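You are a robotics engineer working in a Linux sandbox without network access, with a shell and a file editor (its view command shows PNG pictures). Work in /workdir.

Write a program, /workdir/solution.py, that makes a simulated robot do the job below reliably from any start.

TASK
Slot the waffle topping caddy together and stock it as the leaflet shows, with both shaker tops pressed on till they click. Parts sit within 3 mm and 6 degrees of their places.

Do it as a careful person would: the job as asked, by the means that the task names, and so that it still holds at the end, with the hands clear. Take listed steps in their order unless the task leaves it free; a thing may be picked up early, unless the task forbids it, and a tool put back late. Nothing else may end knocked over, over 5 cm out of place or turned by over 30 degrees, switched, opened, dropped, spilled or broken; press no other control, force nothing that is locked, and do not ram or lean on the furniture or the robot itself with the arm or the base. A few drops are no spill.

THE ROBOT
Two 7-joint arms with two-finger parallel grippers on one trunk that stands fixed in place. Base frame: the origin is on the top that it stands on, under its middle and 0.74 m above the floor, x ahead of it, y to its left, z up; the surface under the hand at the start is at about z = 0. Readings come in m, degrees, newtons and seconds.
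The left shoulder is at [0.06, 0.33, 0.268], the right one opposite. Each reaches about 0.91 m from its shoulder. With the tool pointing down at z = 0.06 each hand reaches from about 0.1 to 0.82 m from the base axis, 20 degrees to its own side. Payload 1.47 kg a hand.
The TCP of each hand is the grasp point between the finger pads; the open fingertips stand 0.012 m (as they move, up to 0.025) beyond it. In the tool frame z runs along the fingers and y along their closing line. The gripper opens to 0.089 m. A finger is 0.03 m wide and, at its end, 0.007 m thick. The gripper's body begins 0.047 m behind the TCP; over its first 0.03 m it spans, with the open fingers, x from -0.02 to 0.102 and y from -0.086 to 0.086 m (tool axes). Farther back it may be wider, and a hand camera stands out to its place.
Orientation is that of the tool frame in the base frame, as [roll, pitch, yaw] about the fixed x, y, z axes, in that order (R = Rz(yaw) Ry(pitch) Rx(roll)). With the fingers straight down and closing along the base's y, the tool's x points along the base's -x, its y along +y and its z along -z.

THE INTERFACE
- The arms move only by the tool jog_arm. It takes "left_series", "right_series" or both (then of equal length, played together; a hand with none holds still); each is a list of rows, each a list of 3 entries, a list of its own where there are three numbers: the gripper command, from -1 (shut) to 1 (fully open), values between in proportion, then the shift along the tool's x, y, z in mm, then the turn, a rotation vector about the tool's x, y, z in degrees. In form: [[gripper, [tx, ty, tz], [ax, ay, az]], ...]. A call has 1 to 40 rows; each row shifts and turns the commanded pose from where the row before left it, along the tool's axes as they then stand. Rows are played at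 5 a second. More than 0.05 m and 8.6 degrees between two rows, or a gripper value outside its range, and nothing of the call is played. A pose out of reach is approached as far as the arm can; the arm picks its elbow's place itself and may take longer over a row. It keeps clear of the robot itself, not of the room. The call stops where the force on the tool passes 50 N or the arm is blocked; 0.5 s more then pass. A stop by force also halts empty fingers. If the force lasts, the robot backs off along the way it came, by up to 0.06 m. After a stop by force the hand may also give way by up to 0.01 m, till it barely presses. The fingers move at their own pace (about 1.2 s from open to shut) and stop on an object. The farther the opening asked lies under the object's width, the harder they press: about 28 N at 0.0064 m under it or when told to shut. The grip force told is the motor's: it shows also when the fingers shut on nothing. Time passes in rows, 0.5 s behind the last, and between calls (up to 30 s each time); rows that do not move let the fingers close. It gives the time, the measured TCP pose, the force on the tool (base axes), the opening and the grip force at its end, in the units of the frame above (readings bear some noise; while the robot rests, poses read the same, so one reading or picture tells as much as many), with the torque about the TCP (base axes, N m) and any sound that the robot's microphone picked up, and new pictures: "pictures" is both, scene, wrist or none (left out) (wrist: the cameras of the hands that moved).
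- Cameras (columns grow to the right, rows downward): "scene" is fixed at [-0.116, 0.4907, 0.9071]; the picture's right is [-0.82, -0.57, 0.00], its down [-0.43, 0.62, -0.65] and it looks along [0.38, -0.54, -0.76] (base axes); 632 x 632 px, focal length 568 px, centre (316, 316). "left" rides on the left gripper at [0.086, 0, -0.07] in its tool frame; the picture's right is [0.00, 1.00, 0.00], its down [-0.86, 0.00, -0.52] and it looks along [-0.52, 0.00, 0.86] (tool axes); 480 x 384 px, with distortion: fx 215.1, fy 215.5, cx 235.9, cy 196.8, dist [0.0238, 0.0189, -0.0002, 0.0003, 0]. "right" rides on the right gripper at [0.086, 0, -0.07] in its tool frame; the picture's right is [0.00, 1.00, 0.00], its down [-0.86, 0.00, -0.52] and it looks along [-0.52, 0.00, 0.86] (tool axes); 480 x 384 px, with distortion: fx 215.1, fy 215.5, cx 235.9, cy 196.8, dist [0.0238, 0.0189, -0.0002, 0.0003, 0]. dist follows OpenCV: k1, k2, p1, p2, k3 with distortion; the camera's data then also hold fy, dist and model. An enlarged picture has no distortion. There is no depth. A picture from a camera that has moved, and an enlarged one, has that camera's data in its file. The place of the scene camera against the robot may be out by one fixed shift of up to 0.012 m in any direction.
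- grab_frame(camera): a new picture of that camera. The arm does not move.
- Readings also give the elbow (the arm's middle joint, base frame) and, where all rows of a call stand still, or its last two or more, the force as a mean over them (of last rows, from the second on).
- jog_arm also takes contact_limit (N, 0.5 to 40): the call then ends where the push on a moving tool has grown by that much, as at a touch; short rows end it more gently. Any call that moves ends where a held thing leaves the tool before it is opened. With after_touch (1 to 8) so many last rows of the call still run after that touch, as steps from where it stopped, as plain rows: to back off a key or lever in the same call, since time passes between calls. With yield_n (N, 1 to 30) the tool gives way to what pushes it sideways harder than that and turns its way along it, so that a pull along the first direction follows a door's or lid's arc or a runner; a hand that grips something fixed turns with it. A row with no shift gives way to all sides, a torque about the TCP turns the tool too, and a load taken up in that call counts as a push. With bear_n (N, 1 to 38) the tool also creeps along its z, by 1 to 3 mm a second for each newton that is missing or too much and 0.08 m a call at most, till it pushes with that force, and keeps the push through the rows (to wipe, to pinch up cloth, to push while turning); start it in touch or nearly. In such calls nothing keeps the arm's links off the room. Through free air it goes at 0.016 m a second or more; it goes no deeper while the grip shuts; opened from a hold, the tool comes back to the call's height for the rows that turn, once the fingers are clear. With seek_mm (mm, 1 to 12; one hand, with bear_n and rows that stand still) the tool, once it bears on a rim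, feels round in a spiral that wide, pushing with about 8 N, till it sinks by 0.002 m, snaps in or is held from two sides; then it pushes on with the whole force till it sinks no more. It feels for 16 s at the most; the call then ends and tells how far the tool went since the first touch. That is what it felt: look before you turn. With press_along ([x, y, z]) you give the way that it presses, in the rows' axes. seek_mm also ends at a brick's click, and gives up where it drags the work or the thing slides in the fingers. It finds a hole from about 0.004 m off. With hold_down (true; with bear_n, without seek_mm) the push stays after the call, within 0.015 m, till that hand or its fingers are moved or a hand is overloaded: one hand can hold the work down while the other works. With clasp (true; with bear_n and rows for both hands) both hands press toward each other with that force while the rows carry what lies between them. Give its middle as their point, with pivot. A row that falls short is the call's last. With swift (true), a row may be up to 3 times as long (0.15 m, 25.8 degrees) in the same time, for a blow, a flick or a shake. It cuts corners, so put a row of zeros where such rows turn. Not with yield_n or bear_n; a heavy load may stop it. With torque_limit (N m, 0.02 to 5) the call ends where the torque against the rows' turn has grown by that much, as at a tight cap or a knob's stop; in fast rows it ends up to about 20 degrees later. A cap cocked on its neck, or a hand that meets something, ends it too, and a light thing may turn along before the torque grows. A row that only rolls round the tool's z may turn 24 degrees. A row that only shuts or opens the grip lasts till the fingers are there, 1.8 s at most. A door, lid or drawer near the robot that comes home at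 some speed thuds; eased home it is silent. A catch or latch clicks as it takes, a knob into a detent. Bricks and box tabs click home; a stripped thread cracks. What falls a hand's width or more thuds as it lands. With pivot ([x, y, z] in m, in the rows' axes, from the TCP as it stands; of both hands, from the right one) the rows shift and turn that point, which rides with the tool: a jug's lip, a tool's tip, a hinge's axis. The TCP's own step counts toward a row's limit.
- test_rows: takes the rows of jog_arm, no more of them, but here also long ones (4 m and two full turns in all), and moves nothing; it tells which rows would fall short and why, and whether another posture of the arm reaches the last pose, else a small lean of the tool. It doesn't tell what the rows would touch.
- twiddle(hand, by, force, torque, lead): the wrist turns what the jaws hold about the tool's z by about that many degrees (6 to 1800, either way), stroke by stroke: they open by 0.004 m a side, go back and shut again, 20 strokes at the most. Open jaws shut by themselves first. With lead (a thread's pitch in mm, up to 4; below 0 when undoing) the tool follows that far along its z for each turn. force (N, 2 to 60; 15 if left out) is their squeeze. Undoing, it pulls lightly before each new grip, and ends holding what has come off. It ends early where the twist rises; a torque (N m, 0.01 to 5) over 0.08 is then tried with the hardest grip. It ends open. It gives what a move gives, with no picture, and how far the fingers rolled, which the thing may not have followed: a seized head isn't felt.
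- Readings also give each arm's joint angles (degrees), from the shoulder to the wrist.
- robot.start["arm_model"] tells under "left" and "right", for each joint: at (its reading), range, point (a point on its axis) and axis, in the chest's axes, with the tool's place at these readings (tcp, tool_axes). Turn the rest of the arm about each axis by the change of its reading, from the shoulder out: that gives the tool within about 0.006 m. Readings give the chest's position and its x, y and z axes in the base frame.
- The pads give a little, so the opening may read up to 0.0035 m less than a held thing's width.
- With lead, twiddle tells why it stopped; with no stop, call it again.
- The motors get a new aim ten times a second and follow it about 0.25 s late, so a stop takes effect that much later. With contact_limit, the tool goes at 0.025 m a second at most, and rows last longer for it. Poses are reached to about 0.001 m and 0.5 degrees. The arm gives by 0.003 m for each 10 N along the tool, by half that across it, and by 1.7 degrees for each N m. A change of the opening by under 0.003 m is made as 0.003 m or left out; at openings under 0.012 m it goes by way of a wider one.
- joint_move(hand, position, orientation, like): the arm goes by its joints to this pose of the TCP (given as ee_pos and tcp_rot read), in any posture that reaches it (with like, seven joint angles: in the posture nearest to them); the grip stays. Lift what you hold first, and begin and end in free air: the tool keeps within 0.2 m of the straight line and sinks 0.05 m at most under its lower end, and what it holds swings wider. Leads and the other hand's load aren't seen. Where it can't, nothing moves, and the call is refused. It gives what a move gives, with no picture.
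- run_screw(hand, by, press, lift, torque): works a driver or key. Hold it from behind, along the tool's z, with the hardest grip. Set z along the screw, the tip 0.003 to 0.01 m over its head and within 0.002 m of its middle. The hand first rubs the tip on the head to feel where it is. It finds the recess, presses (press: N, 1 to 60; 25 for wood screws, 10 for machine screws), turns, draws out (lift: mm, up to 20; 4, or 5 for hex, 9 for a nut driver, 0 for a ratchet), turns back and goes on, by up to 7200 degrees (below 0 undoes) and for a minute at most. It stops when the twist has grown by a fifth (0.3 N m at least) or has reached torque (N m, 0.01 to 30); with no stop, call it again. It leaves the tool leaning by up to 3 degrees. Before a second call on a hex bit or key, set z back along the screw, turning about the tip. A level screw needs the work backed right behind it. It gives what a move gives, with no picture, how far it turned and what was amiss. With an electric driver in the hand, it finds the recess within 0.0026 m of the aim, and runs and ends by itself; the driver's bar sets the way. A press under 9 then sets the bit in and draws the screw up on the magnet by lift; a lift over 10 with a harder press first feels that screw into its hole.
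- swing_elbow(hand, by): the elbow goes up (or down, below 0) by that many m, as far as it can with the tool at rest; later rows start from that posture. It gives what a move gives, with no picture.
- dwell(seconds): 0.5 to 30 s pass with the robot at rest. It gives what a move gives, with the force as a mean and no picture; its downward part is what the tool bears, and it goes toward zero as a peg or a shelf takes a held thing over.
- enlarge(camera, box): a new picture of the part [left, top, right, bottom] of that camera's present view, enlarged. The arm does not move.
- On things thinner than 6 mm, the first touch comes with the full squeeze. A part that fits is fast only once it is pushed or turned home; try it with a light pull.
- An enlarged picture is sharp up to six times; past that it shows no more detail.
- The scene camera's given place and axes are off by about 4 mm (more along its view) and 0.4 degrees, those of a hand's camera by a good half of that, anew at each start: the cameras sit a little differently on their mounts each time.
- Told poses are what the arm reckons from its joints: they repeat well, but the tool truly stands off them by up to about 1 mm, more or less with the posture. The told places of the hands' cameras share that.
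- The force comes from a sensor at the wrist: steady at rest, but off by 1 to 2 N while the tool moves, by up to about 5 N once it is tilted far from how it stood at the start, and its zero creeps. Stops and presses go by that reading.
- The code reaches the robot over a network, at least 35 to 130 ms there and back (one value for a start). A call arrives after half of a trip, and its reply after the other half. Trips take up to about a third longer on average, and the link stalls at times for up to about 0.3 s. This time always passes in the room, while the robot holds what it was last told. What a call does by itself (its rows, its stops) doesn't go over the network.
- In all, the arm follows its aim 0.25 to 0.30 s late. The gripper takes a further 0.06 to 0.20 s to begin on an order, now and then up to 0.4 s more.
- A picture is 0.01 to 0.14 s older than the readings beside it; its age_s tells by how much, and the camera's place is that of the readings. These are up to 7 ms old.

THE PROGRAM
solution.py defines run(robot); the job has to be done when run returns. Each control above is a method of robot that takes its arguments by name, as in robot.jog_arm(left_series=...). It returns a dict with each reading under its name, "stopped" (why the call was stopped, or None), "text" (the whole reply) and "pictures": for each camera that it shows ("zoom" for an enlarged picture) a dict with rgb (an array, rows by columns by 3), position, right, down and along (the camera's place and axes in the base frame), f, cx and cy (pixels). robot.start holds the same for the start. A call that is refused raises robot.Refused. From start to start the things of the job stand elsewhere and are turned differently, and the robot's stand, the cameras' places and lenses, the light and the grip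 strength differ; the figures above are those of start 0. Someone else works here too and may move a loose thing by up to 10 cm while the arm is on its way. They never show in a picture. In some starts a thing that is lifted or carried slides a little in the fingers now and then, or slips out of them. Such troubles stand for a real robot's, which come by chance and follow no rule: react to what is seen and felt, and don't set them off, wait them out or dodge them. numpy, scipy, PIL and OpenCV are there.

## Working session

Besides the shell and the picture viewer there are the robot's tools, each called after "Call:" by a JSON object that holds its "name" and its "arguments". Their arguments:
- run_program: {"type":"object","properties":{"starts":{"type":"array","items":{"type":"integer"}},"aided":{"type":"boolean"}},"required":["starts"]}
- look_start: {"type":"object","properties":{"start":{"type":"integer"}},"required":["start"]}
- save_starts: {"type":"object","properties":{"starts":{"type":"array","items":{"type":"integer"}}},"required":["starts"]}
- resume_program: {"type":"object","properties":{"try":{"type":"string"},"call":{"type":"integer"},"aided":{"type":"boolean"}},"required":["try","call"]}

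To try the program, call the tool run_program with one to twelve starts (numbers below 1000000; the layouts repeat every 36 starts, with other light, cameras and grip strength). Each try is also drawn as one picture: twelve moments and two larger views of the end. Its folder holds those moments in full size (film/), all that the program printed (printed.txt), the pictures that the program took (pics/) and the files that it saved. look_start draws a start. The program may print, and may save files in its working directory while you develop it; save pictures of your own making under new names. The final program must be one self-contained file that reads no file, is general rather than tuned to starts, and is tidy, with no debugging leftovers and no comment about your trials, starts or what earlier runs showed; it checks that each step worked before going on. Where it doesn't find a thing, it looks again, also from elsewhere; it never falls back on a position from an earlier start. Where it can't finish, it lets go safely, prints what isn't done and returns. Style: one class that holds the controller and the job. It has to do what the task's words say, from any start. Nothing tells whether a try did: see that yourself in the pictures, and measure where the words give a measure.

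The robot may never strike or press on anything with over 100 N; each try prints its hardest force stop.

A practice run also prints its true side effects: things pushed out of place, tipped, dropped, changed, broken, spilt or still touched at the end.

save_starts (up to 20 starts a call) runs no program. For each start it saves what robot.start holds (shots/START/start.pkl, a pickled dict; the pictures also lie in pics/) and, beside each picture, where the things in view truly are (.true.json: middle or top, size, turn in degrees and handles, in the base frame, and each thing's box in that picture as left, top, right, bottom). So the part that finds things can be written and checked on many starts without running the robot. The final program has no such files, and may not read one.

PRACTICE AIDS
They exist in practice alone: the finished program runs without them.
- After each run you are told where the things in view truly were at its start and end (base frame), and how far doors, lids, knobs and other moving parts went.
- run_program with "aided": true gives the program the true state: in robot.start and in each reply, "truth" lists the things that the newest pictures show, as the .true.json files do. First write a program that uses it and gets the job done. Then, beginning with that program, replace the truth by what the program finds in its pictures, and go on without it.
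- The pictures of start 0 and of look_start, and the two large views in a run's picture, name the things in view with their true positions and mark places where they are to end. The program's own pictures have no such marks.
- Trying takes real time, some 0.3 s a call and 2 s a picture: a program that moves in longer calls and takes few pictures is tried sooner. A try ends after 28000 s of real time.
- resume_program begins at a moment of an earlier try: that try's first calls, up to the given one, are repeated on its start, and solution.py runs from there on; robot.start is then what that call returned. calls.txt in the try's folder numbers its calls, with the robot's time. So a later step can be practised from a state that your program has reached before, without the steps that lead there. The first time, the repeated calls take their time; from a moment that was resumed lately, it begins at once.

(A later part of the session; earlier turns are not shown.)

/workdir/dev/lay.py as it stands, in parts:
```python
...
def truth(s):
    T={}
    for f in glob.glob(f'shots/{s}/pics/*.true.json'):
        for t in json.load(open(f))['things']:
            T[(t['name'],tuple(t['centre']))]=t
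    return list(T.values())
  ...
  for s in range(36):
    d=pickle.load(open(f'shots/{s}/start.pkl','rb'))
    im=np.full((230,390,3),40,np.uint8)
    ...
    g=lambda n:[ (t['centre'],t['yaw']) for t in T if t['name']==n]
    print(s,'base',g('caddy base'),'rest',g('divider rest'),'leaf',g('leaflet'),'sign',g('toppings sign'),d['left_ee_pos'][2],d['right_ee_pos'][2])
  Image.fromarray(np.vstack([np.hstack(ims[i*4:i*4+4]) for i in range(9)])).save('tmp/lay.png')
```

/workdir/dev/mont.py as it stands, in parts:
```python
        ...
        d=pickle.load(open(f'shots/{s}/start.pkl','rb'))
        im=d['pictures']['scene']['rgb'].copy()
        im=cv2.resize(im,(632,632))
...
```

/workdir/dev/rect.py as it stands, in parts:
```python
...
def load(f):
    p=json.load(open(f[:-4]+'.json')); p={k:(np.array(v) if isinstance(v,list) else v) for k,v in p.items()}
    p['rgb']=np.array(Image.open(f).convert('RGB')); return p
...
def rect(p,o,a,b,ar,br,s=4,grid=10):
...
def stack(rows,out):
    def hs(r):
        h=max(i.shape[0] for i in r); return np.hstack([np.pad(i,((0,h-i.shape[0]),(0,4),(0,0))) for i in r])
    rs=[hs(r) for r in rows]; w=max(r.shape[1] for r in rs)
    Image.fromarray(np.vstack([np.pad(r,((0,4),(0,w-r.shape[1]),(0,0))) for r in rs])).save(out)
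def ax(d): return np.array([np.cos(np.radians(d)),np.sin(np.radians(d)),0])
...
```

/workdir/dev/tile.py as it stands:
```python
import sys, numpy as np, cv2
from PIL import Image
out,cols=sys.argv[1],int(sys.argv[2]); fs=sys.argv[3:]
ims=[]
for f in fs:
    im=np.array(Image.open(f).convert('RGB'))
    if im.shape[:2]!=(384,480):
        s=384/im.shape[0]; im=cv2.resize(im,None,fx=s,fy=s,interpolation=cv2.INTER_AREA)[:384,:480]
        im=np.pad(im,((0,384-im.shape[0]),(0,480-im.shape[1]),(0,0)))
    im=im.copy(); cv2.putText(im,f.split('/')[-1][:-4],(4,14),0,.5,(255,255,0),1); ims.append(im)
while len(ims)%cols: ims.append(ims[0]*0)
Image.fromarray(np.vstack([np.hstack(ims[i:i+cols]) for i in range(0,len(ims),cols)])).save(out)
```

View /workdir/tmp/a.png

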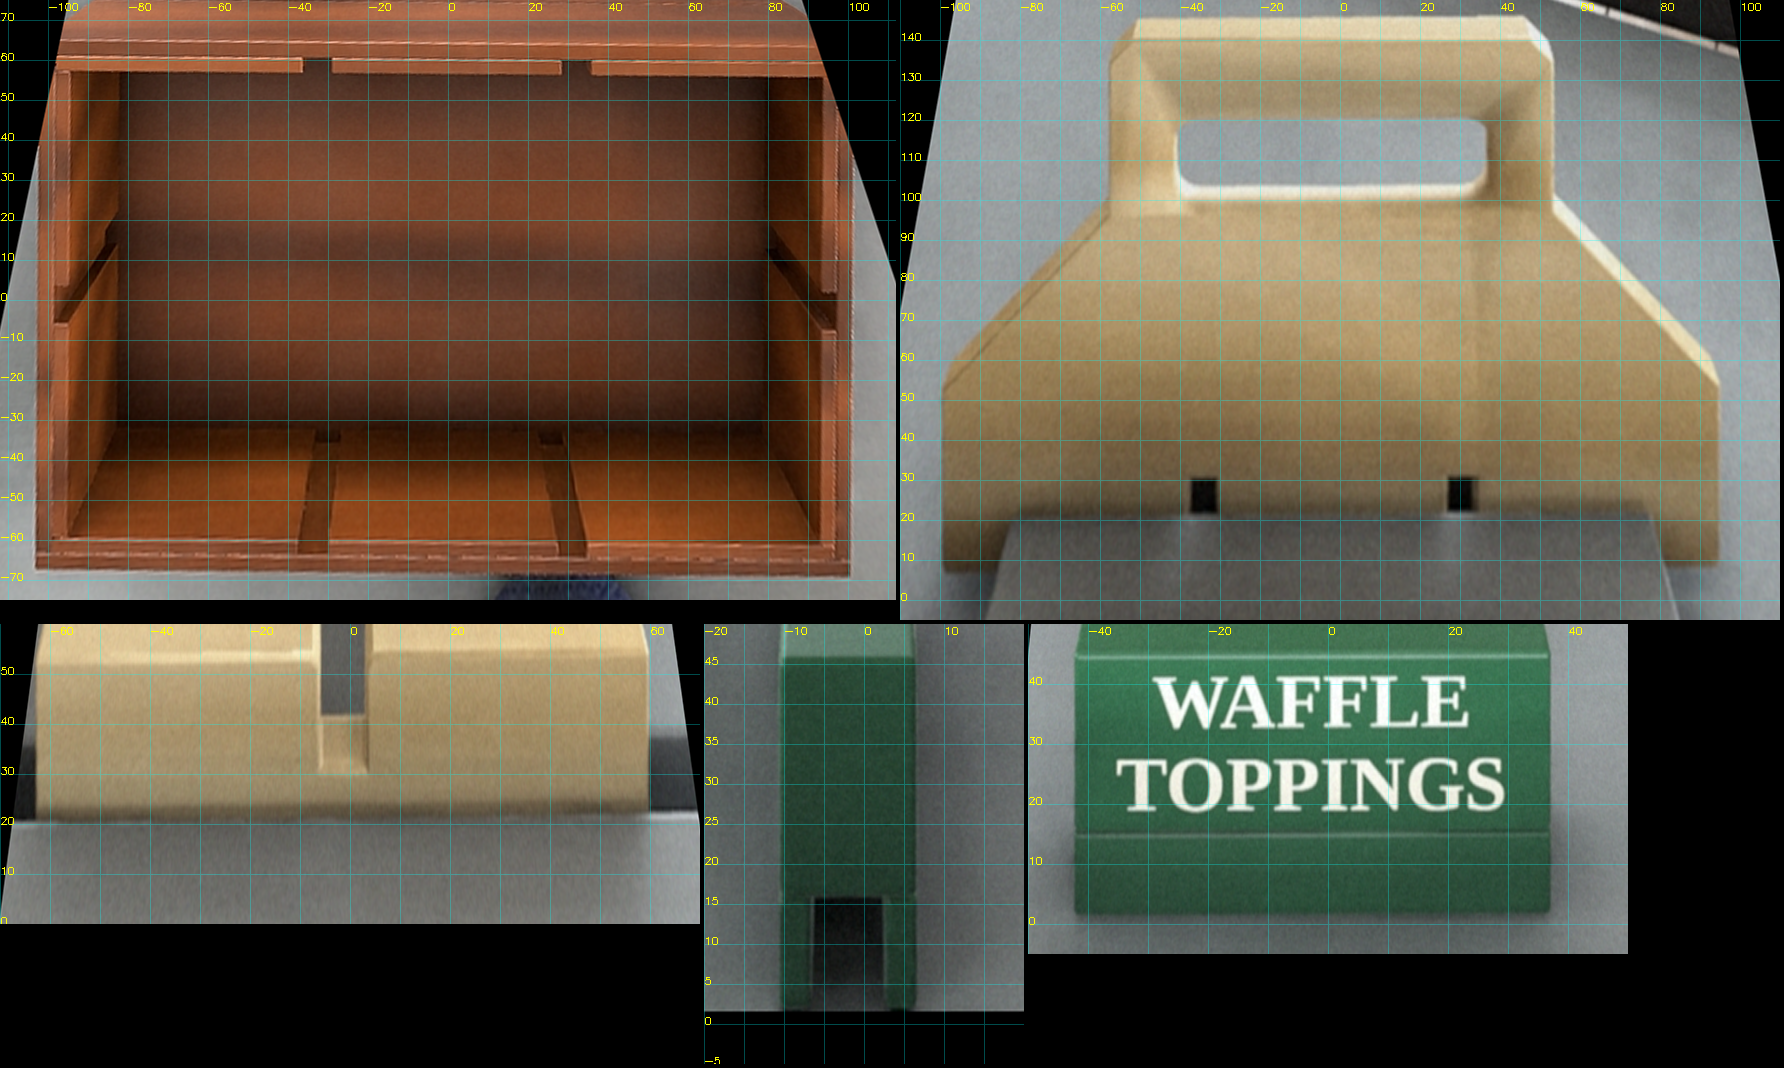

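```bash
cd /workdir
cat > dev/awk.py <<'E'
import sys; sys.path.insert(0,'dev')
from lay import truth
from rect import *
import pickle
names=['toppings sign','sugar shaker','cinnamon shaker','strawberry sauce bottle','caramel sauce bottle','sprinkles jar','blueberry jar','shaker top','cross divider','handle board']
tiles=[]
for s in range(36):
    T=truth(s); out=[]
    L=[t for t in T if t['name'] in names]
    miss=[n for n in names if sum(t['name']==n for t in L)<(2 if n in('shaker top','cross divider') else 1)]
    for t in L:
        c=np.array(t['centre'][:2]); dr=np.linalg.norm(c-[.06,-.33]); dl=np.linalg.norm(c-[.06,.33]); dp=np.linalg.norm(c)
        if min(dr,dl)<.2 or dp<.15 or min(dl,dr)>.65: out.append(f"{t['name'][:8]}({c[0]:.2f},{c[1]:.2f}) R{dr:.2f} L{dl:.2f} P{dp:.2f}")
    C=[np.array(t['centre'][:2]) for t in L if t['size'][0]<.05]
    md=min(np.linalg.norm(a-b) for i,a in enumerate(C) for b in C[:i])
    print(s,f'md{md:.3f}','MISS'+str(miss) if miss else '',{t['foot_top_z'][0] for t in L},{t['tilt'] for t in L},'; '.join(out))
    d=pickle.load(open(f'shots/{s}/start.pkl','rb'))
    lf=[t for t in T if t['name']=='leaflet']
    if lf:
        lf=lf[0]; a=ax(lf['yaw']); n=ax(lf['yaw']+90); up=n*0.585+np.array([0,0,.811])
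        o=np.array([*lf['centre'][:2],0])-n*.0965
        im=rect(d['pictures']['scene'],o,a,up,(-210,210),(0,325),s=.72,grid=1000)
        cv2.putText(im,str(s),(5,25),0,.8,(255,0,0),2); tiles.append(im)
stack([tiles[i:i+6] for i in range(0,len(tiles),6)],'tmp/a.png')
print({tuple(t['size'])+(t['name'],) for s in range(36) for t in truth(s)})
E
python3 dev/awk.py
```

```text
0 md0.093  {0.0, 0.005} {0} strawber(0.14,-0.20) R0.16 L0.53 P0.24; sprinkle(0.20,-0.28) R0.15 L0.63 P0.35
1 md0.079  {0.0, 0.005} {0} cross di(0.15,-0.03) R0.31 L0.37 P0.15; shaker t(0.07,-0.43) R0.10 L0.76 P0.43
2 md0.093  {0.0, 0.005} {0} sugar sh(0.09,-0.06) R0.27 L0.39 P0.11; caramel (0.09,-0.22) R0.11 L0.55 P0.24
3 md0.094 MISS['shaker top'] {0.0, 0.005} {0} cross di(0.21,0.43) R0.78 L0.19 P0.48
4 md0.080 MISS['shaker top'] {0.0, 0.005} {0} toppings(0.19,0.21) R0.56 L0.18 P0.29; cinnamon(0.18,-0.18) R0.19 L0.53 P0.26
5 md0.090 MISS['cinnamon shaker'] {0.0, 0.005} {0} toppings(0.11,-0.07) R0.26 L0.40 P0.13; sugar sh(0.09,-0.19) R0.14 L0.52 P0.21
6 md0.085  {0.0, 0.005} {0} blueberr(0.08,-0.51) R0.18 L0.84 P0.52; shaker t(0.14,-0.25) R0.11 L0.59 P0.29; shaker t(0.19,-0.33) R0.13 L0.67 P0.38
7 md0.076  {0.0, 0.005} {0} toppings(0.15,-0.22) R0.14 L0.56 P0.27; blueberr(0.22,-0.36) R0.17 L0.71 P0.42; shaker t(0.08,-0.46) R0.13 L0.79 P0.46; shaker t(0.14,-0.42) R0.13 L0.76 P0.45
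8 md0.083  {0.0, 0.005} {0} cross di(0.23,0.28) R0.63 L0.17 P0.36; caramel (0.11,-0.22) R0.12 L0.55 P0.24
9 md0.092  {0.0, 0.005} {0} toppings(0.17,0.20) R0.55 L0.17 P0.27; shaker t(0.09,-0.21) R0.12 L0.54 P0.23
10 md0.084  {0.0, 0.005} {0} toppings(0.14,0.00) R0.34 L0.34 P0.14; sugar sh(0.19,-0.43) R0.17 L0.77 P0.47; shaker t(0.21,-0.32) R0.15 L0.67 P0.38
11 md0.088  {0.0, 0.005} {0} cross di(0.20,0.31) R0.65 L0.15 P0.37; toppings(0.08,0.15) R0.48 L0.18 P0.17; cinnamon(0.13,-0.06) R0.28 L0.39 P0.14; shaker t(-0.01,-0.15) R0.19 L0.49 P0.15
12 md0.079  {0.0, 0.005} {0} cross di(0.21,0.40) R0.74 L0.16 P0.45; cinnamon(0.14,-0.20) R0.15 L0.54 P0.25; shaker t(0.14,0.04) R0.38 L0.30 P0.15
13 md0.080  {0.0, 0.005} {0} toppings(0.11,-0.03) R0.31 L0.36 P0.11; sprinkle(0.07,-0.49) R0.16 L0.82 P0.49; shaker t(0.09,-0.14) R0.19 L0.47 P0.17
14 md0.091  {0.0, 0.005} {0} toppings(0.13,0.03) R0.37 L0.30 P0.13; blueberr(0.20,-0.32) R0.14 L0.66 P0.37; shaker t(0.08,-0.17) R0.16 L0.50 P0.19; shaker t(0.21,-0.21) R0.19 L0.56 P0.30
15 md0.112  {0.0, 0.005} {0} toppings(0.02,0.18) R0.51 L0.16 P0.18; cinnamon(0.14,0.20) R0.54 L0.15 P0.25
16 md0.099  {0.0, 0.005} {0} toppings(0.16,0.22) R0.56 L0.15 P0.27
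17 md0.108  {0.0, 0.005} {0} sugar sh(0.10,-0.20) R0.14 L0.53 P0.22; caramel (0.23,-0.26) R0.19 L0.61 P0.35; shaker t(-0.01,-0.17) R0.17 L0.51 P0.17; shaker t(-0.01,-0.42) R0.11 L0.75 P0.42
18 md0.089  {0.0, 0.005} {0} cross di(0.23,0.25) R0.60 L0.19 P0.34; cinnamon(0.20,-0.41) R0.16 L0.75 P0.45; caramel (0.11,-0.24) R0.10 L0.58 P0.27
19 md0.088  {0.0, 0.005} {0} toppings(0.22,0.33) R0.68 L0.16 P0.40; strawber(0.22,-0.30) R0.16 L0.65 P0.37; shaker t(0.20,0.22) R0.57 L0.18 P0.30; shaker t(0.15,0.03) R0.37 L0.31 P0.15
20 md0.084  {0.0, 0.005} {0} toppings(0.12,0.16) R0.49 L0.18 P0.20; cinnamon(0.24,-0.30) R0.19 L0.66 P0.39; shaker t(0.13,0.06) R0.39 L0.28 P0.14
21 md0.081  {0.0, 0.005} {0} toppings(0.07,0.12) R0.45 L0.21 P0.14; blueberr(0.08,-0.23) R0.10 L0.56 P0.24; shaker t(0.08,-0.07) R0.26 L0.40 P0.11
22 md0.084  {0.0, 0.005} {0} cross di(0.18,0.35) R0.69 L0.12 P0.39; cross di(0.23,0.35) R0.71 L0.18 P0.43; toppings(0.05,0.12) R0.45 L0.21 P0.13; shaker t(0.12,0.01) R0.34 L0.33 P0.12
23 md0.088  {0.0, 0.005} {0} caramel (0.18,-0.29) R0.13 L0.63 P0.34; sprinkle(0.09,-0.08) R0.25 L0.41 P0.12
24 md0.080 MISS['sprinkles jar'] {0.0, 0.005} {0} strawber(0.24,-0.24) R0.20 L0.60 P0.34; caramel (0.19,-0.40) R0.15 L0.74 P0.44; shaker t(0.07,-0.12) R0.21 L0.45 P0.14
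25 md0.103  {0.0, 0.005} {0} cross di(0.20,0.45) R0.79 L0.18 P0.49; shaker t(0.12,0.20) R0.54 L0.14 P0.24; shaker t(0.15,0.00) R0.34 L0.34 P0.15
26 md0.104  {0.0, 0.005} {0} toppings(0.16,0.20) R0.54 L0.17 P0.26; strawber(0.05,-0.09) R0.24 L0.42 P0.10; sprinkle(0.10,-0.18) R0.15 L0.51 P0.21
27 md0.089  {0.0, 0.005} {0} sugar sh(0.13,0.04) R0.38 L0.30 P0.14; shaker t(0.12,0.23) R0.56 L0.12 P0.26
28 md0.110  {0.0, 0.005} {0} toppings(0.08,0.17) R0.50 L0.16 P0.19; sprinkle(0.15,-0.20) R0.16 L0.54 P0.26; shaker t(0.13,-0.07) R0.27 L0.40 P0.14
29 md0.089 MISS['cinnamon shaker'] {0.0, 0.005} {0} cross di(0.20,0.27) R0.62 L0.15 P0.33; strawber(0.05,-0.19) R0.14 L0.52 P0.20; blueberr(0.20,-0.21) R0.18 L0.56 P0.29
30 md0.101  {0.0, 0.005} {0} cross di(0.22,0.40) R0.74 L0.17 P0.45; sugar sh(0.08,0.11) R0.44 L0.22 P0.14; strawber(0.20,-0.24) R0.17 L0.58 P0.31; blueberr(0.23,-0.33) R0.17 L0.68 P0.40
31 md0.081  {0.0, 0.005} {0} cross di(0.21,0.29) R0.64 L0.16 P0.36; toppings(0.07,0.16) R0.49 L0.17 P0.17; cinnamon(0.23,-0.25) R0.19 L0.60 P0.34; shaker t(0.10,0.06) R0.39 L0.27 P0.12; shaker t(0.10,-0.23) R0.11 L0.56 P0.25
32 md0.086  {0.0, 0.005} {0} cross di(0.23,0.25) R0.60 L0.19 P0.34; cinnamon(0.21,-0.26) R0.17 L0.61 P0.34
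33 md0.097  {0.0, 0.005} {0} cross di(0.21,0.21) R0.57 L0.19 P0.30; shaker t(0.24,-0.39) R0.19 L0.74 P0.46
34 md0.084  {0.0, 0.005} {0} toppings(0.17,-0.46) R0.17 L0.79 P0.49; shaker t(0.19,-0.38) R0.14 L0.72 P0.43
35 md0.097  {0.0, 0.005} {0} blueberr(0.05,-0.21) R0.12 L0.54 P0.22
{(0.048, 0.048, 0.13, 'caramel sauce bottle'), (0.048, 0.048, 0.087, 'blueberry jar'), (0.048, 0.048, 0.086, 'sugar shaker'), (0.048, 0.048, 0.13, 'strawberry sauce bottle'), (0.16, 0.154, 0.021, 'divider rest'), (0.08, 0.017, 0.044, 'toppings sign'), (0.048, 0.048, 0.086, 'cinnamon shaker'), (0.42, 0.193, 0.265, 'leaflet'), (0.124, 0.006, 0.046, 'cross divider'), (0.196, 0.008, 0.134, 'handle board'), (0.048, 0.048, 0.087, 'sprinkles jar'), (0.033, 0.033, 0.016, 'thumb nut'), (0.206, 0.134, 0.048, 'caddy base'), (0.15, 0.15, 0.03, 'scrap tray'), (0.047, 0.047, 0.017, 'shaker top')}
```

View /workdir/tmp/a.png

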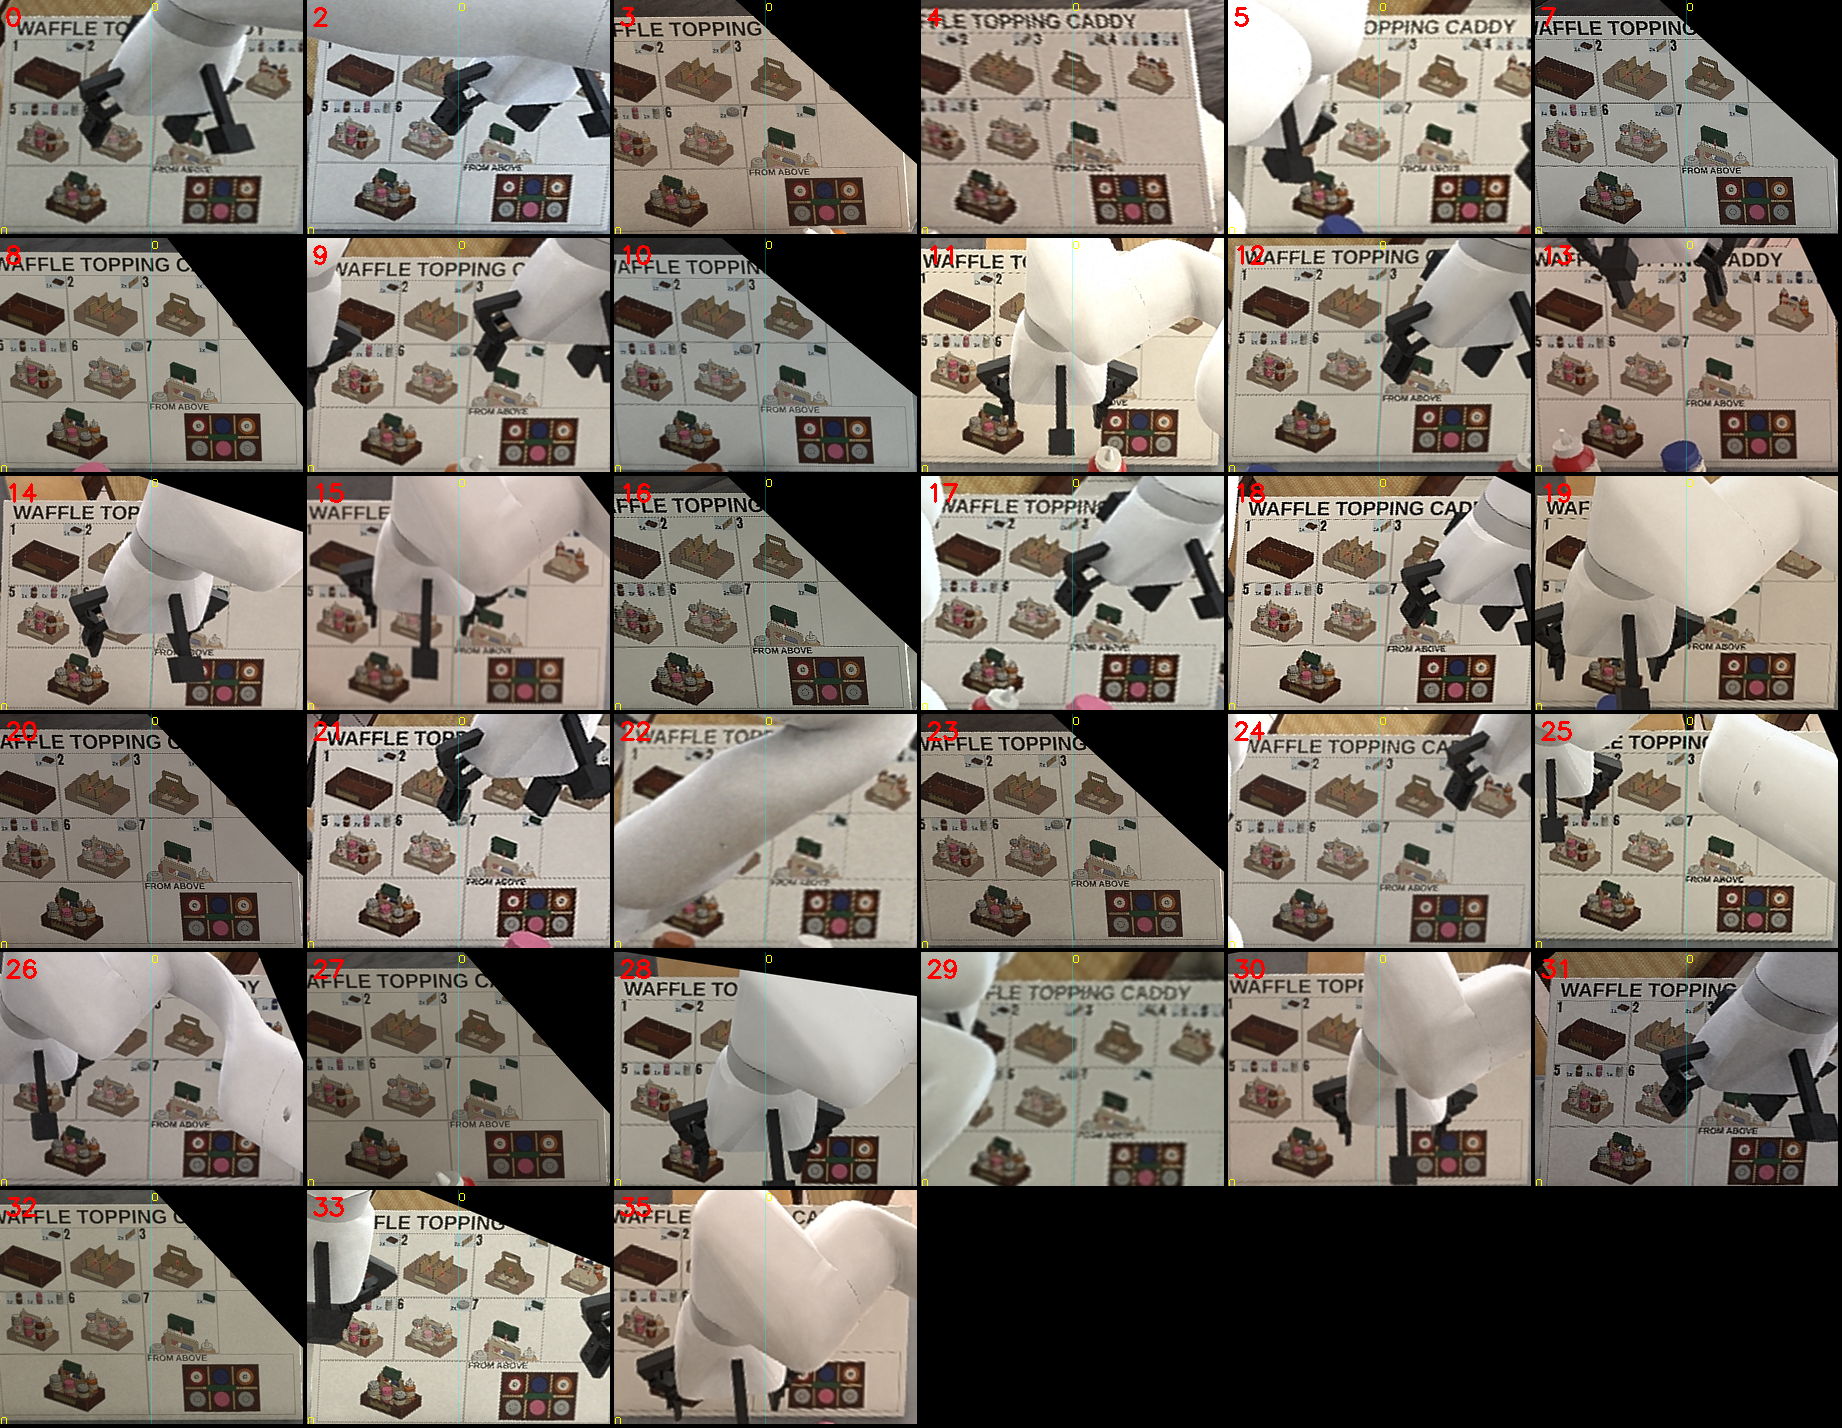

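```bash
cd /workdir
cat > solution.py <<'E'
import numpy as np, pickle, time
from scipy.spatial.transform import Rotation as Ro
def ori(yaw,tilt): return Ro.from_euler('z',yaw,degrees=True)*Ro.from_euler('x',180,degrees=True)*Ro.from_euler('y',-tilt,degrees=True)
def rows(p0,R0,way):
    out=[]
    for p,R in way:
        out.append([1,list(R0.inv().apply(np.array(p)-p0)*1000),list((R0.inv()*R).as_rotvec(degrees=True))]); p0,R0=np.array(p),R
    return out
def run(robot):
    r=robot.joint_move(hand='left',position=[0.3,0.5,0.35],orientation=[180,0,0],like=[0,0,0,110,0,70,0])
    r=robot.joint_move(hand='right',position=[0.06,-0.7,0.35],orientation=[180,0,-90],like=[-90,0,0,110,0,70,0])
    print(r['text'])
    def test(h,p,yaw,tilt,ht=0.15):
        p0=np.array(r[h+'_ee_pos']); R0=Ro.from_euler('xyz',r[h+'_tcp_rot'],degrees=True); R=ori(yaw,tilt)
        t=time.time()
        try: a=robot.test_rows(**{h+'_series':rows(p0,R0,[(np.array(p)+[0,0,ht],R),(p,R)])})
        except robot.Refused as e: a={'text':'REF '+str(e)}
        print(h,np.round(p,3),yaw,tilt,'|',a['text'].replace('\n',' '),[k for k in a if k not in('text','stopped','pictures')],round(time.time()-t,1))
    for rad in (0.22,0.18,0.15,0.125,0.1):
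        for yaw,tilt in ((-90,0),(-90,15),(-90,30),(0,0),(0,30)):
            test('right',[0.06,-0.33-rad,0.015],yaw,tilt)
    for rad in (0.15,0.12,0.1):
        for tilt in (0,10,20):
            test('left',[0.08,-0.33+rad,0.07],90,tilt)
    for tilt in (0,10,20):
        test('left',[0.09,-0.06,0.07],-34,tilt)
        test('left',[0.05,0.117,0.03],66,tilt)
E
```

```text
(no output)
```

Call:
{"name": "run_program", "arguments": {"starts": [1]}}

```text
start 1: the program ran to its end; ended at 10 s after 42 calls; force stops 0; side effects: none; picture: runs/007_start1/film.png
truly, at the start (base frame, m): cross divider middle [0.146, -0.027, 0.028], turned -87.0 degrees; cross divider middle [0.201, -0.024, 0.028], turned -87.0 degrees; handle board middle [0.256, -0.021, 0.072], turned -87.0 degrees; toppings sign middle [0.447, -0.266, 0.022], turned 27.0 degrees; sugar shaker middle [0.53, -0.72, 0.043], turned -23.0 degrees; cinnamon shaker middle [0.39, -0.465, 0.043], turned -96.0 degrees; strawberry sauce bottle middle [0.286, -0.694, 0.065], turned -106.0 degrees; caramel sauce bottle middle [0.415, -0.54, 0.065], turned 41.0 degrees; sprinkles jar middle [0.319, -0.786, 0.044], turned 149.0 degrees; blueberry jar middle [0.492, -0.611, 0.044], turned -77.0 degrees; shaker top middle [0.081, -0.539, 0.009], turned -113.0 degrees; shaker top middle [0.065, -0.426, 0.009], turned 146.0 degrees; divider rest middle [0.201, -0.024, 0.011], turned -87.0 degrees; scrap tray middle [0.367, 0.258, 0.015], turned -84.0 degrees; caddy base middle [0.316, -0.316, 0.024], turned -84.0 degrees
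truly, at the end (base frame, m): cross divider middle [0.146, -0.027, 0.028], turned -87.0 degrees; cross divider middle [0.201, -0.024, 0.028], turned -87.0 degrees; handle board middle [0.256, -0.021, 0.072], turned -87.0 degrees; toppings sign middle [0.447, -0.266, 0.022], turned 27.0 degrees; sugar shaker middle [0.53, -0.72, 0.043], turned -23.0 degrees; cinnamon shaker middle [0.39, -0.465, 0.043], turned -96.0 degrees; strawberry sauce bottle middle [0.286, -0.694, 0.065], turned -106.0 degrees; caramel sauce bottle middle [0.415, -0.54, 0.065], turned 41.0 degrees; sprinkles jar middle [0.319, -0.786, 0.044], turned 149.0 degrees; blueberry jar middle [0.492, -0.611, 0.044], turned -77.0 degrees; shaker top middle [0.081, -0.539, 0.009], turned -113.0 degrees; shaker top middle [0.065, -0.426, 0.009], turned 146.0 degrees; portion wheel middle [0.242, 0.4, 0.026], turned -84.0 degrees; cereal stirrer middle [0.379, 0.435, 0.01], turned -84.0 degrees; cereal hopper middle [0.375, 0.766, 0.055], turned -84.0 degrees; thumb nut middle [0.203, 0.286, 0.008], turned -84.0 degrees
07] 90 20 | every row is in reach ['every row is in reach'] 0.9
left [ 0.08 -0.21  0.07] 90 0 | left hand would fall short: row 1, 2 (row 1: the arm would meet the other arm; short by 0.059 m and 7.0 degrees; no clear posture reaches the last pose from here; it does with the tool turned by [-11.0, -11.0, 0.0] degrees about the base axes) ['left hand would fall short'] 0.9
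left [ 0.08 -0.21  0.07] 90 10 | left hand would fall short: row 1 (row 1: the arm would meet the other arm; short by 0.035 m and 4.0 degrees; another posture of the arm reaches the last pose) ['left hand would fall short'] 1.0
left [ 0.08 -0.21  0.07] 90 20 | every row is in reach ['every row is in reach'] 0.9
left [ 0.08 -0.23  0.07] 90 0 | left hand would fall short: row 1, 2 (row 1: the arm would meet the other arm; short by 0.085 m and 10.0 degrees; no clear posture reaches the last pose from here; it does with the tool turned by [-15.0, 0.0, 0.0] degrees about the base axes) ['left hand would fall short'] 0.8
left [ 0.08 -0.23  0.07] 90 10 | left hand would fall short: row 1, 2 (row 1: the arm would meet the other arm; short by 0.054 m and 7.0 degrees; no clear posture reaches the last pose from here; it does with the tool turned by [0.0, 15.0, -3.0] degrees about the base axes) ['left hand would fall short'] 0.8
left [ 0.08 -0.23  0.07] 90 20 | left hand would fall short: row 1, 2 (row 1: the arm would meet the other arm; short by 0.032 m and 4.0 degrees; another posture of the arm reaches the last pose) ['left hand would fall short'] 0.9
left [ 0.09 -0.06  0.07] -34 0 | every row is in reach ['every row is in reach'] 0.2
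left [0.05  0.117 0.03 ] 66 0 | left hand would fall short: row 1, 2 (row 1: the arm would meet the robot's body; short by 0.241 m and 32.0 degrees; another posture of the arm reaches the last pose) ['left hand would fall short'] 0.6
left [ 0.09 -0.06  0.07] -34 10 | every row is in reach ['every row is in reach'] 0.3
left [0.05  0.117 0.03 ] 66 10 | left hand would fall short: row 1, 2 (row 1: the arm would meet the robot's body; short by 0.241 m and 33.0 degrees; another posture of the arm reaches the last pose) ['left hand would fall short'] 0.7
left [ 0.09 -0.06  0.07] -34 20 | every row is in reach ['every row is in reach'] 0.9
left [0.05  0.117 0.03 ] 66 20 | left hand would fall short: row 1, 2 (row 1: the arm would meet the robot's body; short by 0.242 m and 35.0 degrees; another posture of the arm reaches the last pose) ['left hand would fall short'] 0.6
```

```bash
cd /workdir; d=$(ls -d runs/* | tail -1); cat $d/printed.txt | cut -c1-420
```

```text
time_s: 5.6
left_ee_pos: [0.3001, 0.4996, 0.3501]
left_tcp_rot: [179.8, 0.0, -0.2]
left_contact_force: [0.2, 0.1, 0.1]
left_moment: [-0.01, 0.01, 0.0]
left_finger_gap: 0.0887
left_grip_force: 0.0
left_joint angles: [-32.7, -35.5, -1.8, 128.4, -0.9, 87.3, -34.3]
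left_elbow: [-0.048, 0.262, 0.537]
right_ee_pos: [0.0601, -0.7001, 0.3501]
right_tcp_rot: [180.0, -0.1, -89.8]
right_contact_force: [0.1, 0.2, 0.4]
right_moment: [-0.03, 0.01, 0.0]
right_finger_gap: 0.0887
right_grip_force: 0.0
right_joint angles: [-86.8, -20.9, -2.5, 117.7, -1.0, 83.1, 0.8]
right_elbow: [0.0551, -0.275, 0.56]
chest position: [-0.0001, 0.0001, 0.2681]
chest axes: [[1.0, 0.0, 0.0], [0.0, 1.0, 0.0], [0.0, 0.0, 1.0]]
right [ 0.06  -0.55   0.015] -90 0 | every row is in reach ['every row is in reach'] 0.5
right [ 0.06  -0.55   0.015] -90 15 | every row is in reach ['every row is in reach'] 0.3
right [ 0.06  -0.55   0.015] -90 30 | every row is in reach ['every row is in reach'] 0.3
right [ 0.06  -0.55   0.015] 0 0 | every row is in reach ['every row is in reach'] 0.3
right [ 0.06  -0.55   0.015] 0 30 | every row is in reach ['every row is in reach'] 0.2
right [ 0.06  -0.51   0.015] -90 0 | every row is in reach ['every row is in reach'] 0.7
right [ 0.06  -0.51   0.015] -90 15 | every row is in reach ['every row is in reach'] 0.2
right [ 0.06  -0.51   0.015] -90 30 | every row is in reach ['every row is in reach'] 0.1
right [ 0.06  -0.51   0.015] 0 0 | every row is in reach ['every row is in reach'] 0.6
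right [ 0.06  -0.51   0.015] 0 30 | every row is in reach ['every row is in reach'] 0.2
right [ 0.06  -0.48   0.015] -90 0 | right hand would fall short: row 2 (row 2: joint 2, 4 at its end (1 is at the shoulder); short by 0.07 m and 0.0 degrees; another posture of the arm reaches the last pose) ['right hand would fall short'] 0.3
right [ 0.06  -0.48   0.015] -90 15 | every row is in reach ['every row is in reach'] 0.1
right [ 0.06  -0.48   0.015] -90 30 | every row is in reach ['every row is in reach'] 0.2
right [ 0.06  -0.48   0.015] 0 0 | right hand would fall short: row 2 (row 2: the arm would meet the robot's body; short by 0.14 m and 0.0 degrees; no clear posture reaches the last pose from here; it does with the tool turned by [15.0, 0.0, 0.0] degrees about the base axes) ['right hand would fall short'] 0.4
right [ 0.06  -0.48   0.015] 0 30 | right hand would fall short: row 2 (row 2: the arm would meet the robot's body; short by 0.022 m and 0.0 degrees; no clear posture reaches the last pose from here; it does with the tool turned by [13.0, 0.0, -8.0] degrees about the base axes) ['right hand would fall short'] 0.5
right [ 0.06  -0.455  0.015] -90 0 | right hand would fall short: row 2 (row 2: the arm would meet the robot's body; short by 0.129 m and 0.0 degrees; another posture of the arm reaches the last pose) ['right hand would fall short'] 0.5
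right [ 0.06  -0.455  0.015] -90 15 | every row is in reach ['every row is in reach'] 0.2
right [ 0.06  -0.455  0.015] -90 30 | every row is in reach ['every row is in reach'] 0.2
right [ 0.06  -0.455  0.015] 0 0 | right hand would fall short: row 1, 2 (row 1: the arm would meet the robot's body; short by 0.037 m and 11.0 degrees; no clear posture reaches the last pose from here; it does with the tool turned by [30.0, 0.0, 0.0] degrees about the base axes) ['right hand would fall short'] 0.6
right [ 0.06  -0.455  0.015] 0 30 | right hand would fall short: row 1, 2 (row 1: the arm would meet the robot's body; short by 0.015 m and 5.0 degrees; no clear posture reaches the last pose from here; it does with the tool turned by [26.0, 0.0, -15.0] degrees about the base axes) ['right hand would fall short'] 0.4
right [ 0.06  -0.43   0.015] -90 0 | right hand would fall short: row 1, 2 (row 1: the arm would meet the robot's body; short by 0.034 m and 0.0 degrees; no clear posture reaches the last pose from here; it does with the tool turned by [15.0, 0.0, 0.0] degrees about the base axes) ['right hand would fall short'] 0.5
right [ 0.06  -0.43   0.015] -90 15 | right hand would fall short: row 2 (row 2: the arm would meet the robot's body; short by 0.101 m and 0.0 degrees; another posture of the arm reaches the last pose) ['right hand would fall short'] 0.5
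right [ 0.06  -0.43   0.015] -90 30 | every row is in reach ['every row is in reach'] 0.2
right [ 0.06  -0.43   0.015] 0 0 | right hand would fall short: row 1, 2 (row 1: the arm would meet the robot's body; short by 0.062 m and 17.0 degrees; no clear posture reaches the last pose from here) ['right hand would fall short'] 0.8
right [ 0.06  -0.43   0.015] 0 30 | right hand would fall short: row 1, 2 (row 1: the arm would meet the robot's body; short by 0.035 m and 10.0 degrees; no clear posture reaches the last pose from here) ['right hand would fall short'] 0.7
left [ 0.08 -0.18  0.07] 90 0 | left hand would fall short: row 1 (row 1: the arm would meet the other arm; short by 0.024 m and 3.0 degrees; another posture of the arm reaches the last pose) ['left hand would fall short'] 1.0
left [ 0.08 -0.18  0.07] 90 10 | every row is in reach ['every row is in reach'] 0.9
left [ 0.08 -0.18  0.07] 90 20 | every row is in reach ['every row is in reach'] 0.9
left [ 0.08 -0.21  0.07] 90 0 | left hand would fall short: row 1, 2 (row 1: the arm would meet the other arm; short by 0.059 m and 7.0 degrees; no clear posture reaches the last pose from here; it does with the tool turned by [-11.0, -11.0, 0.0] degrees about the base axes) ['left hand would fall short'] 0.9
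left [ 0.08 -0.21  0.07] 90 10 | left hand would fall short: row 1 (row 1: the arm would meet the other arm; short by 0.035 m and 4.0 degrees; another posture of the arm reaches the last pose) ['left hand would fall short'] 1.0
left [ 0.08 -0.21  0.07] 90 20 | every row is in reach ['every row is in reach'] 0.9
left [ 0.08 -0.23  0.07] 90 0 | left hand would fall short: row 1, 2 (row 1: the arm would meet the other arm; short by 0.085 m and 10.0 degrees; no clear posture reaches the last pose from here; it does with the tool turned by [-15.0, 0.0, 0.0] degrees about the base axes) ['left hand would fall short'] 0.8
left [ 0.08 -0.23  0.07] 90 10 | left hand would fall short: row 1, 2 (row 1: the arm would meet the other arm; short by 0.054 m and 7.0 degrees; no clear posture reaches the last pose from here; it does with the tool turned by [0.0, 15.0, -3.0] degrees about the base axes) ['left hand would fall short'] 0.8
left [ 0.08 -0.23  0.07] 90 20 | left hand would fall short: row 1, 2 (row 1: the arm would meet the other arm; short by 0.032 m and 4.0 degrees; another posture of the arm reaches the last pose) ['left hand would fall short'] 0.9
left [ 0.09 -0.06  0.07] -34 0 | every row is in reach ['every row is in reach'] 0.2
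left [0.05  0.117 0.03 ] 66 0 | left hand would fall short: row 1, 2 (row 1: the arm would meet the robot's body; short by 0.241 m and 32.0 degrees; another posture of the arm reaches the last pose) ['left hand would fall short'] 0.6
left [ 0.09 -0.06  0.07] -34 10 | every row is in reach ['every row is in reach'] 0.3
left [0.05  0.117 0.03 ] 66 10 | left hand would fall short: row 1, 2 (row 1: the arm would meet the robot's body; short by 0.241 m and 33.0 degrees; another posture of the arm reaches the last pose) ['left hand would fall short'] 0.7
left [ 0.09 -0.06  0.07] -34 20 | every row is in reach ['every row is in reach'] 0.9
left [0.05  0.117 0.03 ] 66 20 | left hand would fall short: row 1, 2 (row 1: the arm would meet the robot's body; short by 0.242 m and 35.0 degrees; another posture of the arm reaches the last pose) ['left hand would fall short'] 0.6
```

```bash
cd /workdir
cat > solution.py <<'E'
import numpy as np, pickle, time
from scipy.spatial.transform import Rotation as Ro
SH={'left':np.array([.06,.33]),'right':np.array([.06,-.33])}
def ori(yaw,tilt): return Ro.from_euler('ZXY',[yaw,180,-tilt],degrees=True)
class J:
    def __init__(s,robot): s.robot=robot; s.r=dict(robot.start); s.log=[]; s.truth={}
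    def pose(s,h): return np.array(s.r[h+'_ee_pos']),Ro.from_euler('xyz',s.r[h+'_tcp_rot'],degrees=True)
    def go(s,h,way,hold=1):
        p0,R0=s.pose(h); rows=[]
        for p,R in way:
            p=np.array(p,float); w=(R0.inv()*R).as_rotvec(degrees=True); n=int(max(np.linalg.norm(p-p0)/.045,np.linalg.norm(w)/8))+1
            d=(p-p0)/n
            for i in range(n):
                rows.append([1,list(R0.inv().apply(d)*1000),list(w/n)]); R0=R0*Ro.from_rotvec(w/n,degrees=True)
            p0=p
        rows+=[[1,[0,0,0],[0,0,0]]]*hold
        for i in range(0,len(rows),40):
            s.r=s.robot.jog_arm(**{h+'_series':rows[i:i+40]},pictures='none')
            if s.r['stopped']: print('STOP',s.r['stopped'])
        p,R=s.pose(h); e=np.linalg.norm(p-way[-1][0])
        if e>.003: print('short',h,way[-1][0],p,s.r['text'][:200])
    def polar(s,h,az,r,z,lean):
        return np.r_[SH[h]+r*np.array([np.cos(np.radians(az)),np.sin(np.radians(az))]),z],ori(az,lean)
    def shot(s,h):
        a=s.robot.grab_frame(camera=h); s.log.append((h,{k:v for k,v in s.r.items() if k not in('pictures','text')},a['pictures'][h],a.get('truth')))
def run(robot):
    j=J(robot)
    for h in SH:
        p,R=j.pose(h); j.go(h,[(np.r_[p[:2],.40],R)],0)
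    for h in ('left','right','left'):
        sg=1 if h=='left' else -1
        p,R=j.polar(h,sg*(60 if sg>0 else 140),.36,.42,-12)
        try: j.r=robot.joint_move(hand=h,position=list(p),orientation=list(R.as_euler('xyz',degrees=True)),like=[-60 if sg>0 else -140,-20,0,115,0,75,0])
        except robot.Refused as e: print('ref',h,e)
    print(j.r['left_joint angles'],j.r['right_joint angles'])
    for h,az0,vs in (('left',60,[(20,.36,-14),(-15,.45,-20),(-45,.36,-14),(-75,.30,-5)]),('right',-140,[(-140,.33,-8),(-90,.36,-14),(-50,.45,-20),(-15,.45,-20),(0,.33,-8),(30,.45,-20),(50,.36,-14),(78,.30,-5)])):
        az=az0
        for a,r,l in vs:
            j.go(h,[j.polar(h,t,r,.42,l) for t in np.linspace(az,a,int(abs(a-az)/20)+2)[1:]]); az=a
            j.shot(h)
        print(h,j.r[h+'_joint angles'])
        j.go(h,[j.polar(h,t,.4,.42,0) for t in np.linspace(az,az0 if h=='left' else -60,8)[1:]])
    j.shot('scene')
    pickle.dump((j.log,robot.start['arm_model']),open('log.pkl','wb'))
E
```

```text
(no output)
```

Call:
{"name": "run_program", "arguments": {"starts": [53,37], "aided": true}}

```text
start 53: the program ran to its end; ended at 51 s after 32 calls; force stops 0; side effects: none; picture: runs/008_start53/film.png
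truly, at the start (base frame, m): cross divider middle [0.226, 0.203, 0.028], turned -96.0 degrees; cross divider middle [0.28, 0.197, 0.028], turned -96.0 degrees; handle board middle [0.335, 0.191, 0.072], turned -96.0 degrees; toppings sign middle [0.114, -0.103, 0.022], turned -24.0 degrees; sugar shaker middle [0.095, -0.197, 0.043], turned -17.0 degrees; cinnamon shaker middle [0.306, -0.5, 0.043], turned 157.0 degrees; strawberry sauce bottle middle [0.388, -0.275, 0.065], turned 136.0 degrees; caramel sauce bottle middle [0.231, -0.259, 0.065], turned -77.0 degrees; sprinkles jar middle [0.383, -0.41, 0.044], turned 111.0 degrees; blueberry jar middle [0.437, -0.016, 0.044], turned 102.0 degrees; shaker top middle [-0.011, -0.174, 0.009], turned 90.0 degrees; shaker top middle [-0.012, -0.418, 0.009], turned 178.0 degrees; leaflet middle [0.539, -0.464, 0.133], turned -95.0 degrees; divider rest middle [0.28, 0.197, 0.011], turned -96.0 degrees; caddy base middle [0.253, -0.101, 0.024], turned -95.0 degrees
truly, at the end (base frame, m): cross divider middle [0.226, 0.203, 0.028], turned -96.0 degrees; cross divider middle [0.28, 0.197, 0.028], turned -96.0 degrees; handle board middle [0.335, 0.191, 0.072], turned -96.0 degrees; toppings sign middle [0.114, -0.103, 0.022], turned -24.0 degrees; sugar shaker middle [0.095, -0.197, 0.043], turned -17.0 degrees; cinnamon shaker middle [0.306, -0.5, 0.043], turned 157.0 degrees; strawberry sauce bottle middle [0.388, -0.275, 0.065], turned 136.0 degrees; caramel sauce bottle middle [0.231, -0.259, 0.065], turned -77.0 degrees; sprinkles jar middle [0.383, -0.41, 0.044], turned 111.0 degrees; blueberry jar middle [0.437, -0.016, 0.044], turned 102.0 degrees; shaker top middle [-0.011, -0.174, 0.009], turned 90.0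 degrees; shaker top middle [-0.012, -0.418, 0.009], turned 178.0 degrees; portion wheel middle [0.315, 0.617, 0.026], turned -95.0 degrees; thumb nut middle [0.256, 0.511, 0.008], turned -95.0 degrees
[-57.7, -30.5, -1.6, 116.9, -0.9, 81.5, 0.7] [-135.4, -30.3, -3.1, 116.8, -2.0, 81.5, 1.9]
left [9.8, -49.7, 32.8, 115.5, 28.3, 103.2, -33.6]
right [-12.1, -63.2, 35.2, 113.0, 40.9, 116.6, -50.3]

start 37: the program ran to its end; ended at 48 s after 32 calls; force stops 0; side effects: none; picture: runs/008_start37/film.png
truly, at the start (base frame, m): cross divider middle [0.146, -0.027, 0.028], turned -87.0 degrees; cross divider middle [0.201, -0.024, 0.028], turned -87.0 degrees; handle board middle [0.256, -0.021, 0.072], turned -87.0 degrees; toppings sign middle [0.447, -0.266, 0.022], turned 27.0 degrees; sugar shaker middle [0.53, -0.72, 0.043], turned -23.0 degrees; cinnamon shaker middle [0.39, -0.465, 0.043], turned -96.0 degrees; strawberry sauce bottle middle [0.286, -0.694, 0.065], turned -106.0 degrees; caramel sauce bottle middle [0.415, -0.54, 0.065], turned 41.0 degrees; sprinkles jar middle [0.318, -0.787, 0.044], turned 149.0 degrees; blueberry jar middle [0.492, -0.611, 0.044], turned -77.0 degrees; shaker top middle [0.081, -0.539, 0.009], turned -113.0 degrees; shaker top middle [0.065, -0.426, 0.009], turned 146.0 degrees; divider rest middle [0.201, -0.024, 0.011], turned -87.0 degrees; caddy base middle [0.316, -0.316, 0.024], turned -84.0 degrees; scrap tray middle [0.367, 0.258, 0.015], turned -84.0 degrees
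truly, at the end (base frame, m): cross divider middle [0.146, -0.027, 0.028], turned -87.0 degrees; cross divider middle [0.201, -0.024, 0.028], turned -87.0 degrees; handle board middle [0.256, -0.021, 0.072], turned -87.0 degrees; toppings sign middle [0.447, -0.266, 0.022], turned 27.0 degrees; sugar shaker middle [0.53, -0.72, 0.043], turned -23.0 degrees; cinnamon shaker middle [0.39, -0.465, 0.043], turned -96.0 degrees; strawberry sauce bottle middle [0.286, -0.694, 0.065], turned -106.0 degrees; caramel sauce bottle middle [0.415, -0.54, 0.065], turned 41.0 degrees; sprinkles jar middle [0.318, -0.787, 0.044], turned 149.0 degrees; blueberry jar middle [0.492, -0.611, 0.044], turned -77.0 degrees; shaker top middle [0.081, -0.539, 0.009], turned -113.0 degrees; shaker top middle [0.065, -0.426, 0.009], turned 146.0 degrees; cereal hopper middle [0.375, 0.766, 0.055], turned -84.0 degrees; baffle plate middle [0.202, 0.768, 0.01], turned -84.0 degrees
[-57.7, -30.4, -1.6, 116.9, -0.9, 81.5, 0.8] [-135.3, -30.4, -3.3, 116.9, -1.9, 81.5, 1.7]
left [9.6, -49.5, 32.6, 115.4, 28.6, 103.3, -34.1]
short left [0.26       0.67641016 0.42      ] [0.2562 0.6773 0.4202] time_s: 23.8
left_ee_pos: [0.2562, 0.6773, 0.4202]
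left_tcp_rot: [179.9, 0.0, 60.2]
left_contact_force: [0.3, -0.1, 0.1]
left_moment: [0.01, 0.03, -0.01]
left_finger_gap: 0.0888
left_grip_force: 0.0
l
right [-12.1, -63.2, 35.2, 112.9, 40.8, 116.7, -50.4]
```

```bash
cd /workdir; d=$(ls -d runs/* | tail -2 | head -1); python3 dev/tile.py tmp/a.png 4 $(ls $d/pics/*t.png | tail -n +3)
```

```text
(no output)
```

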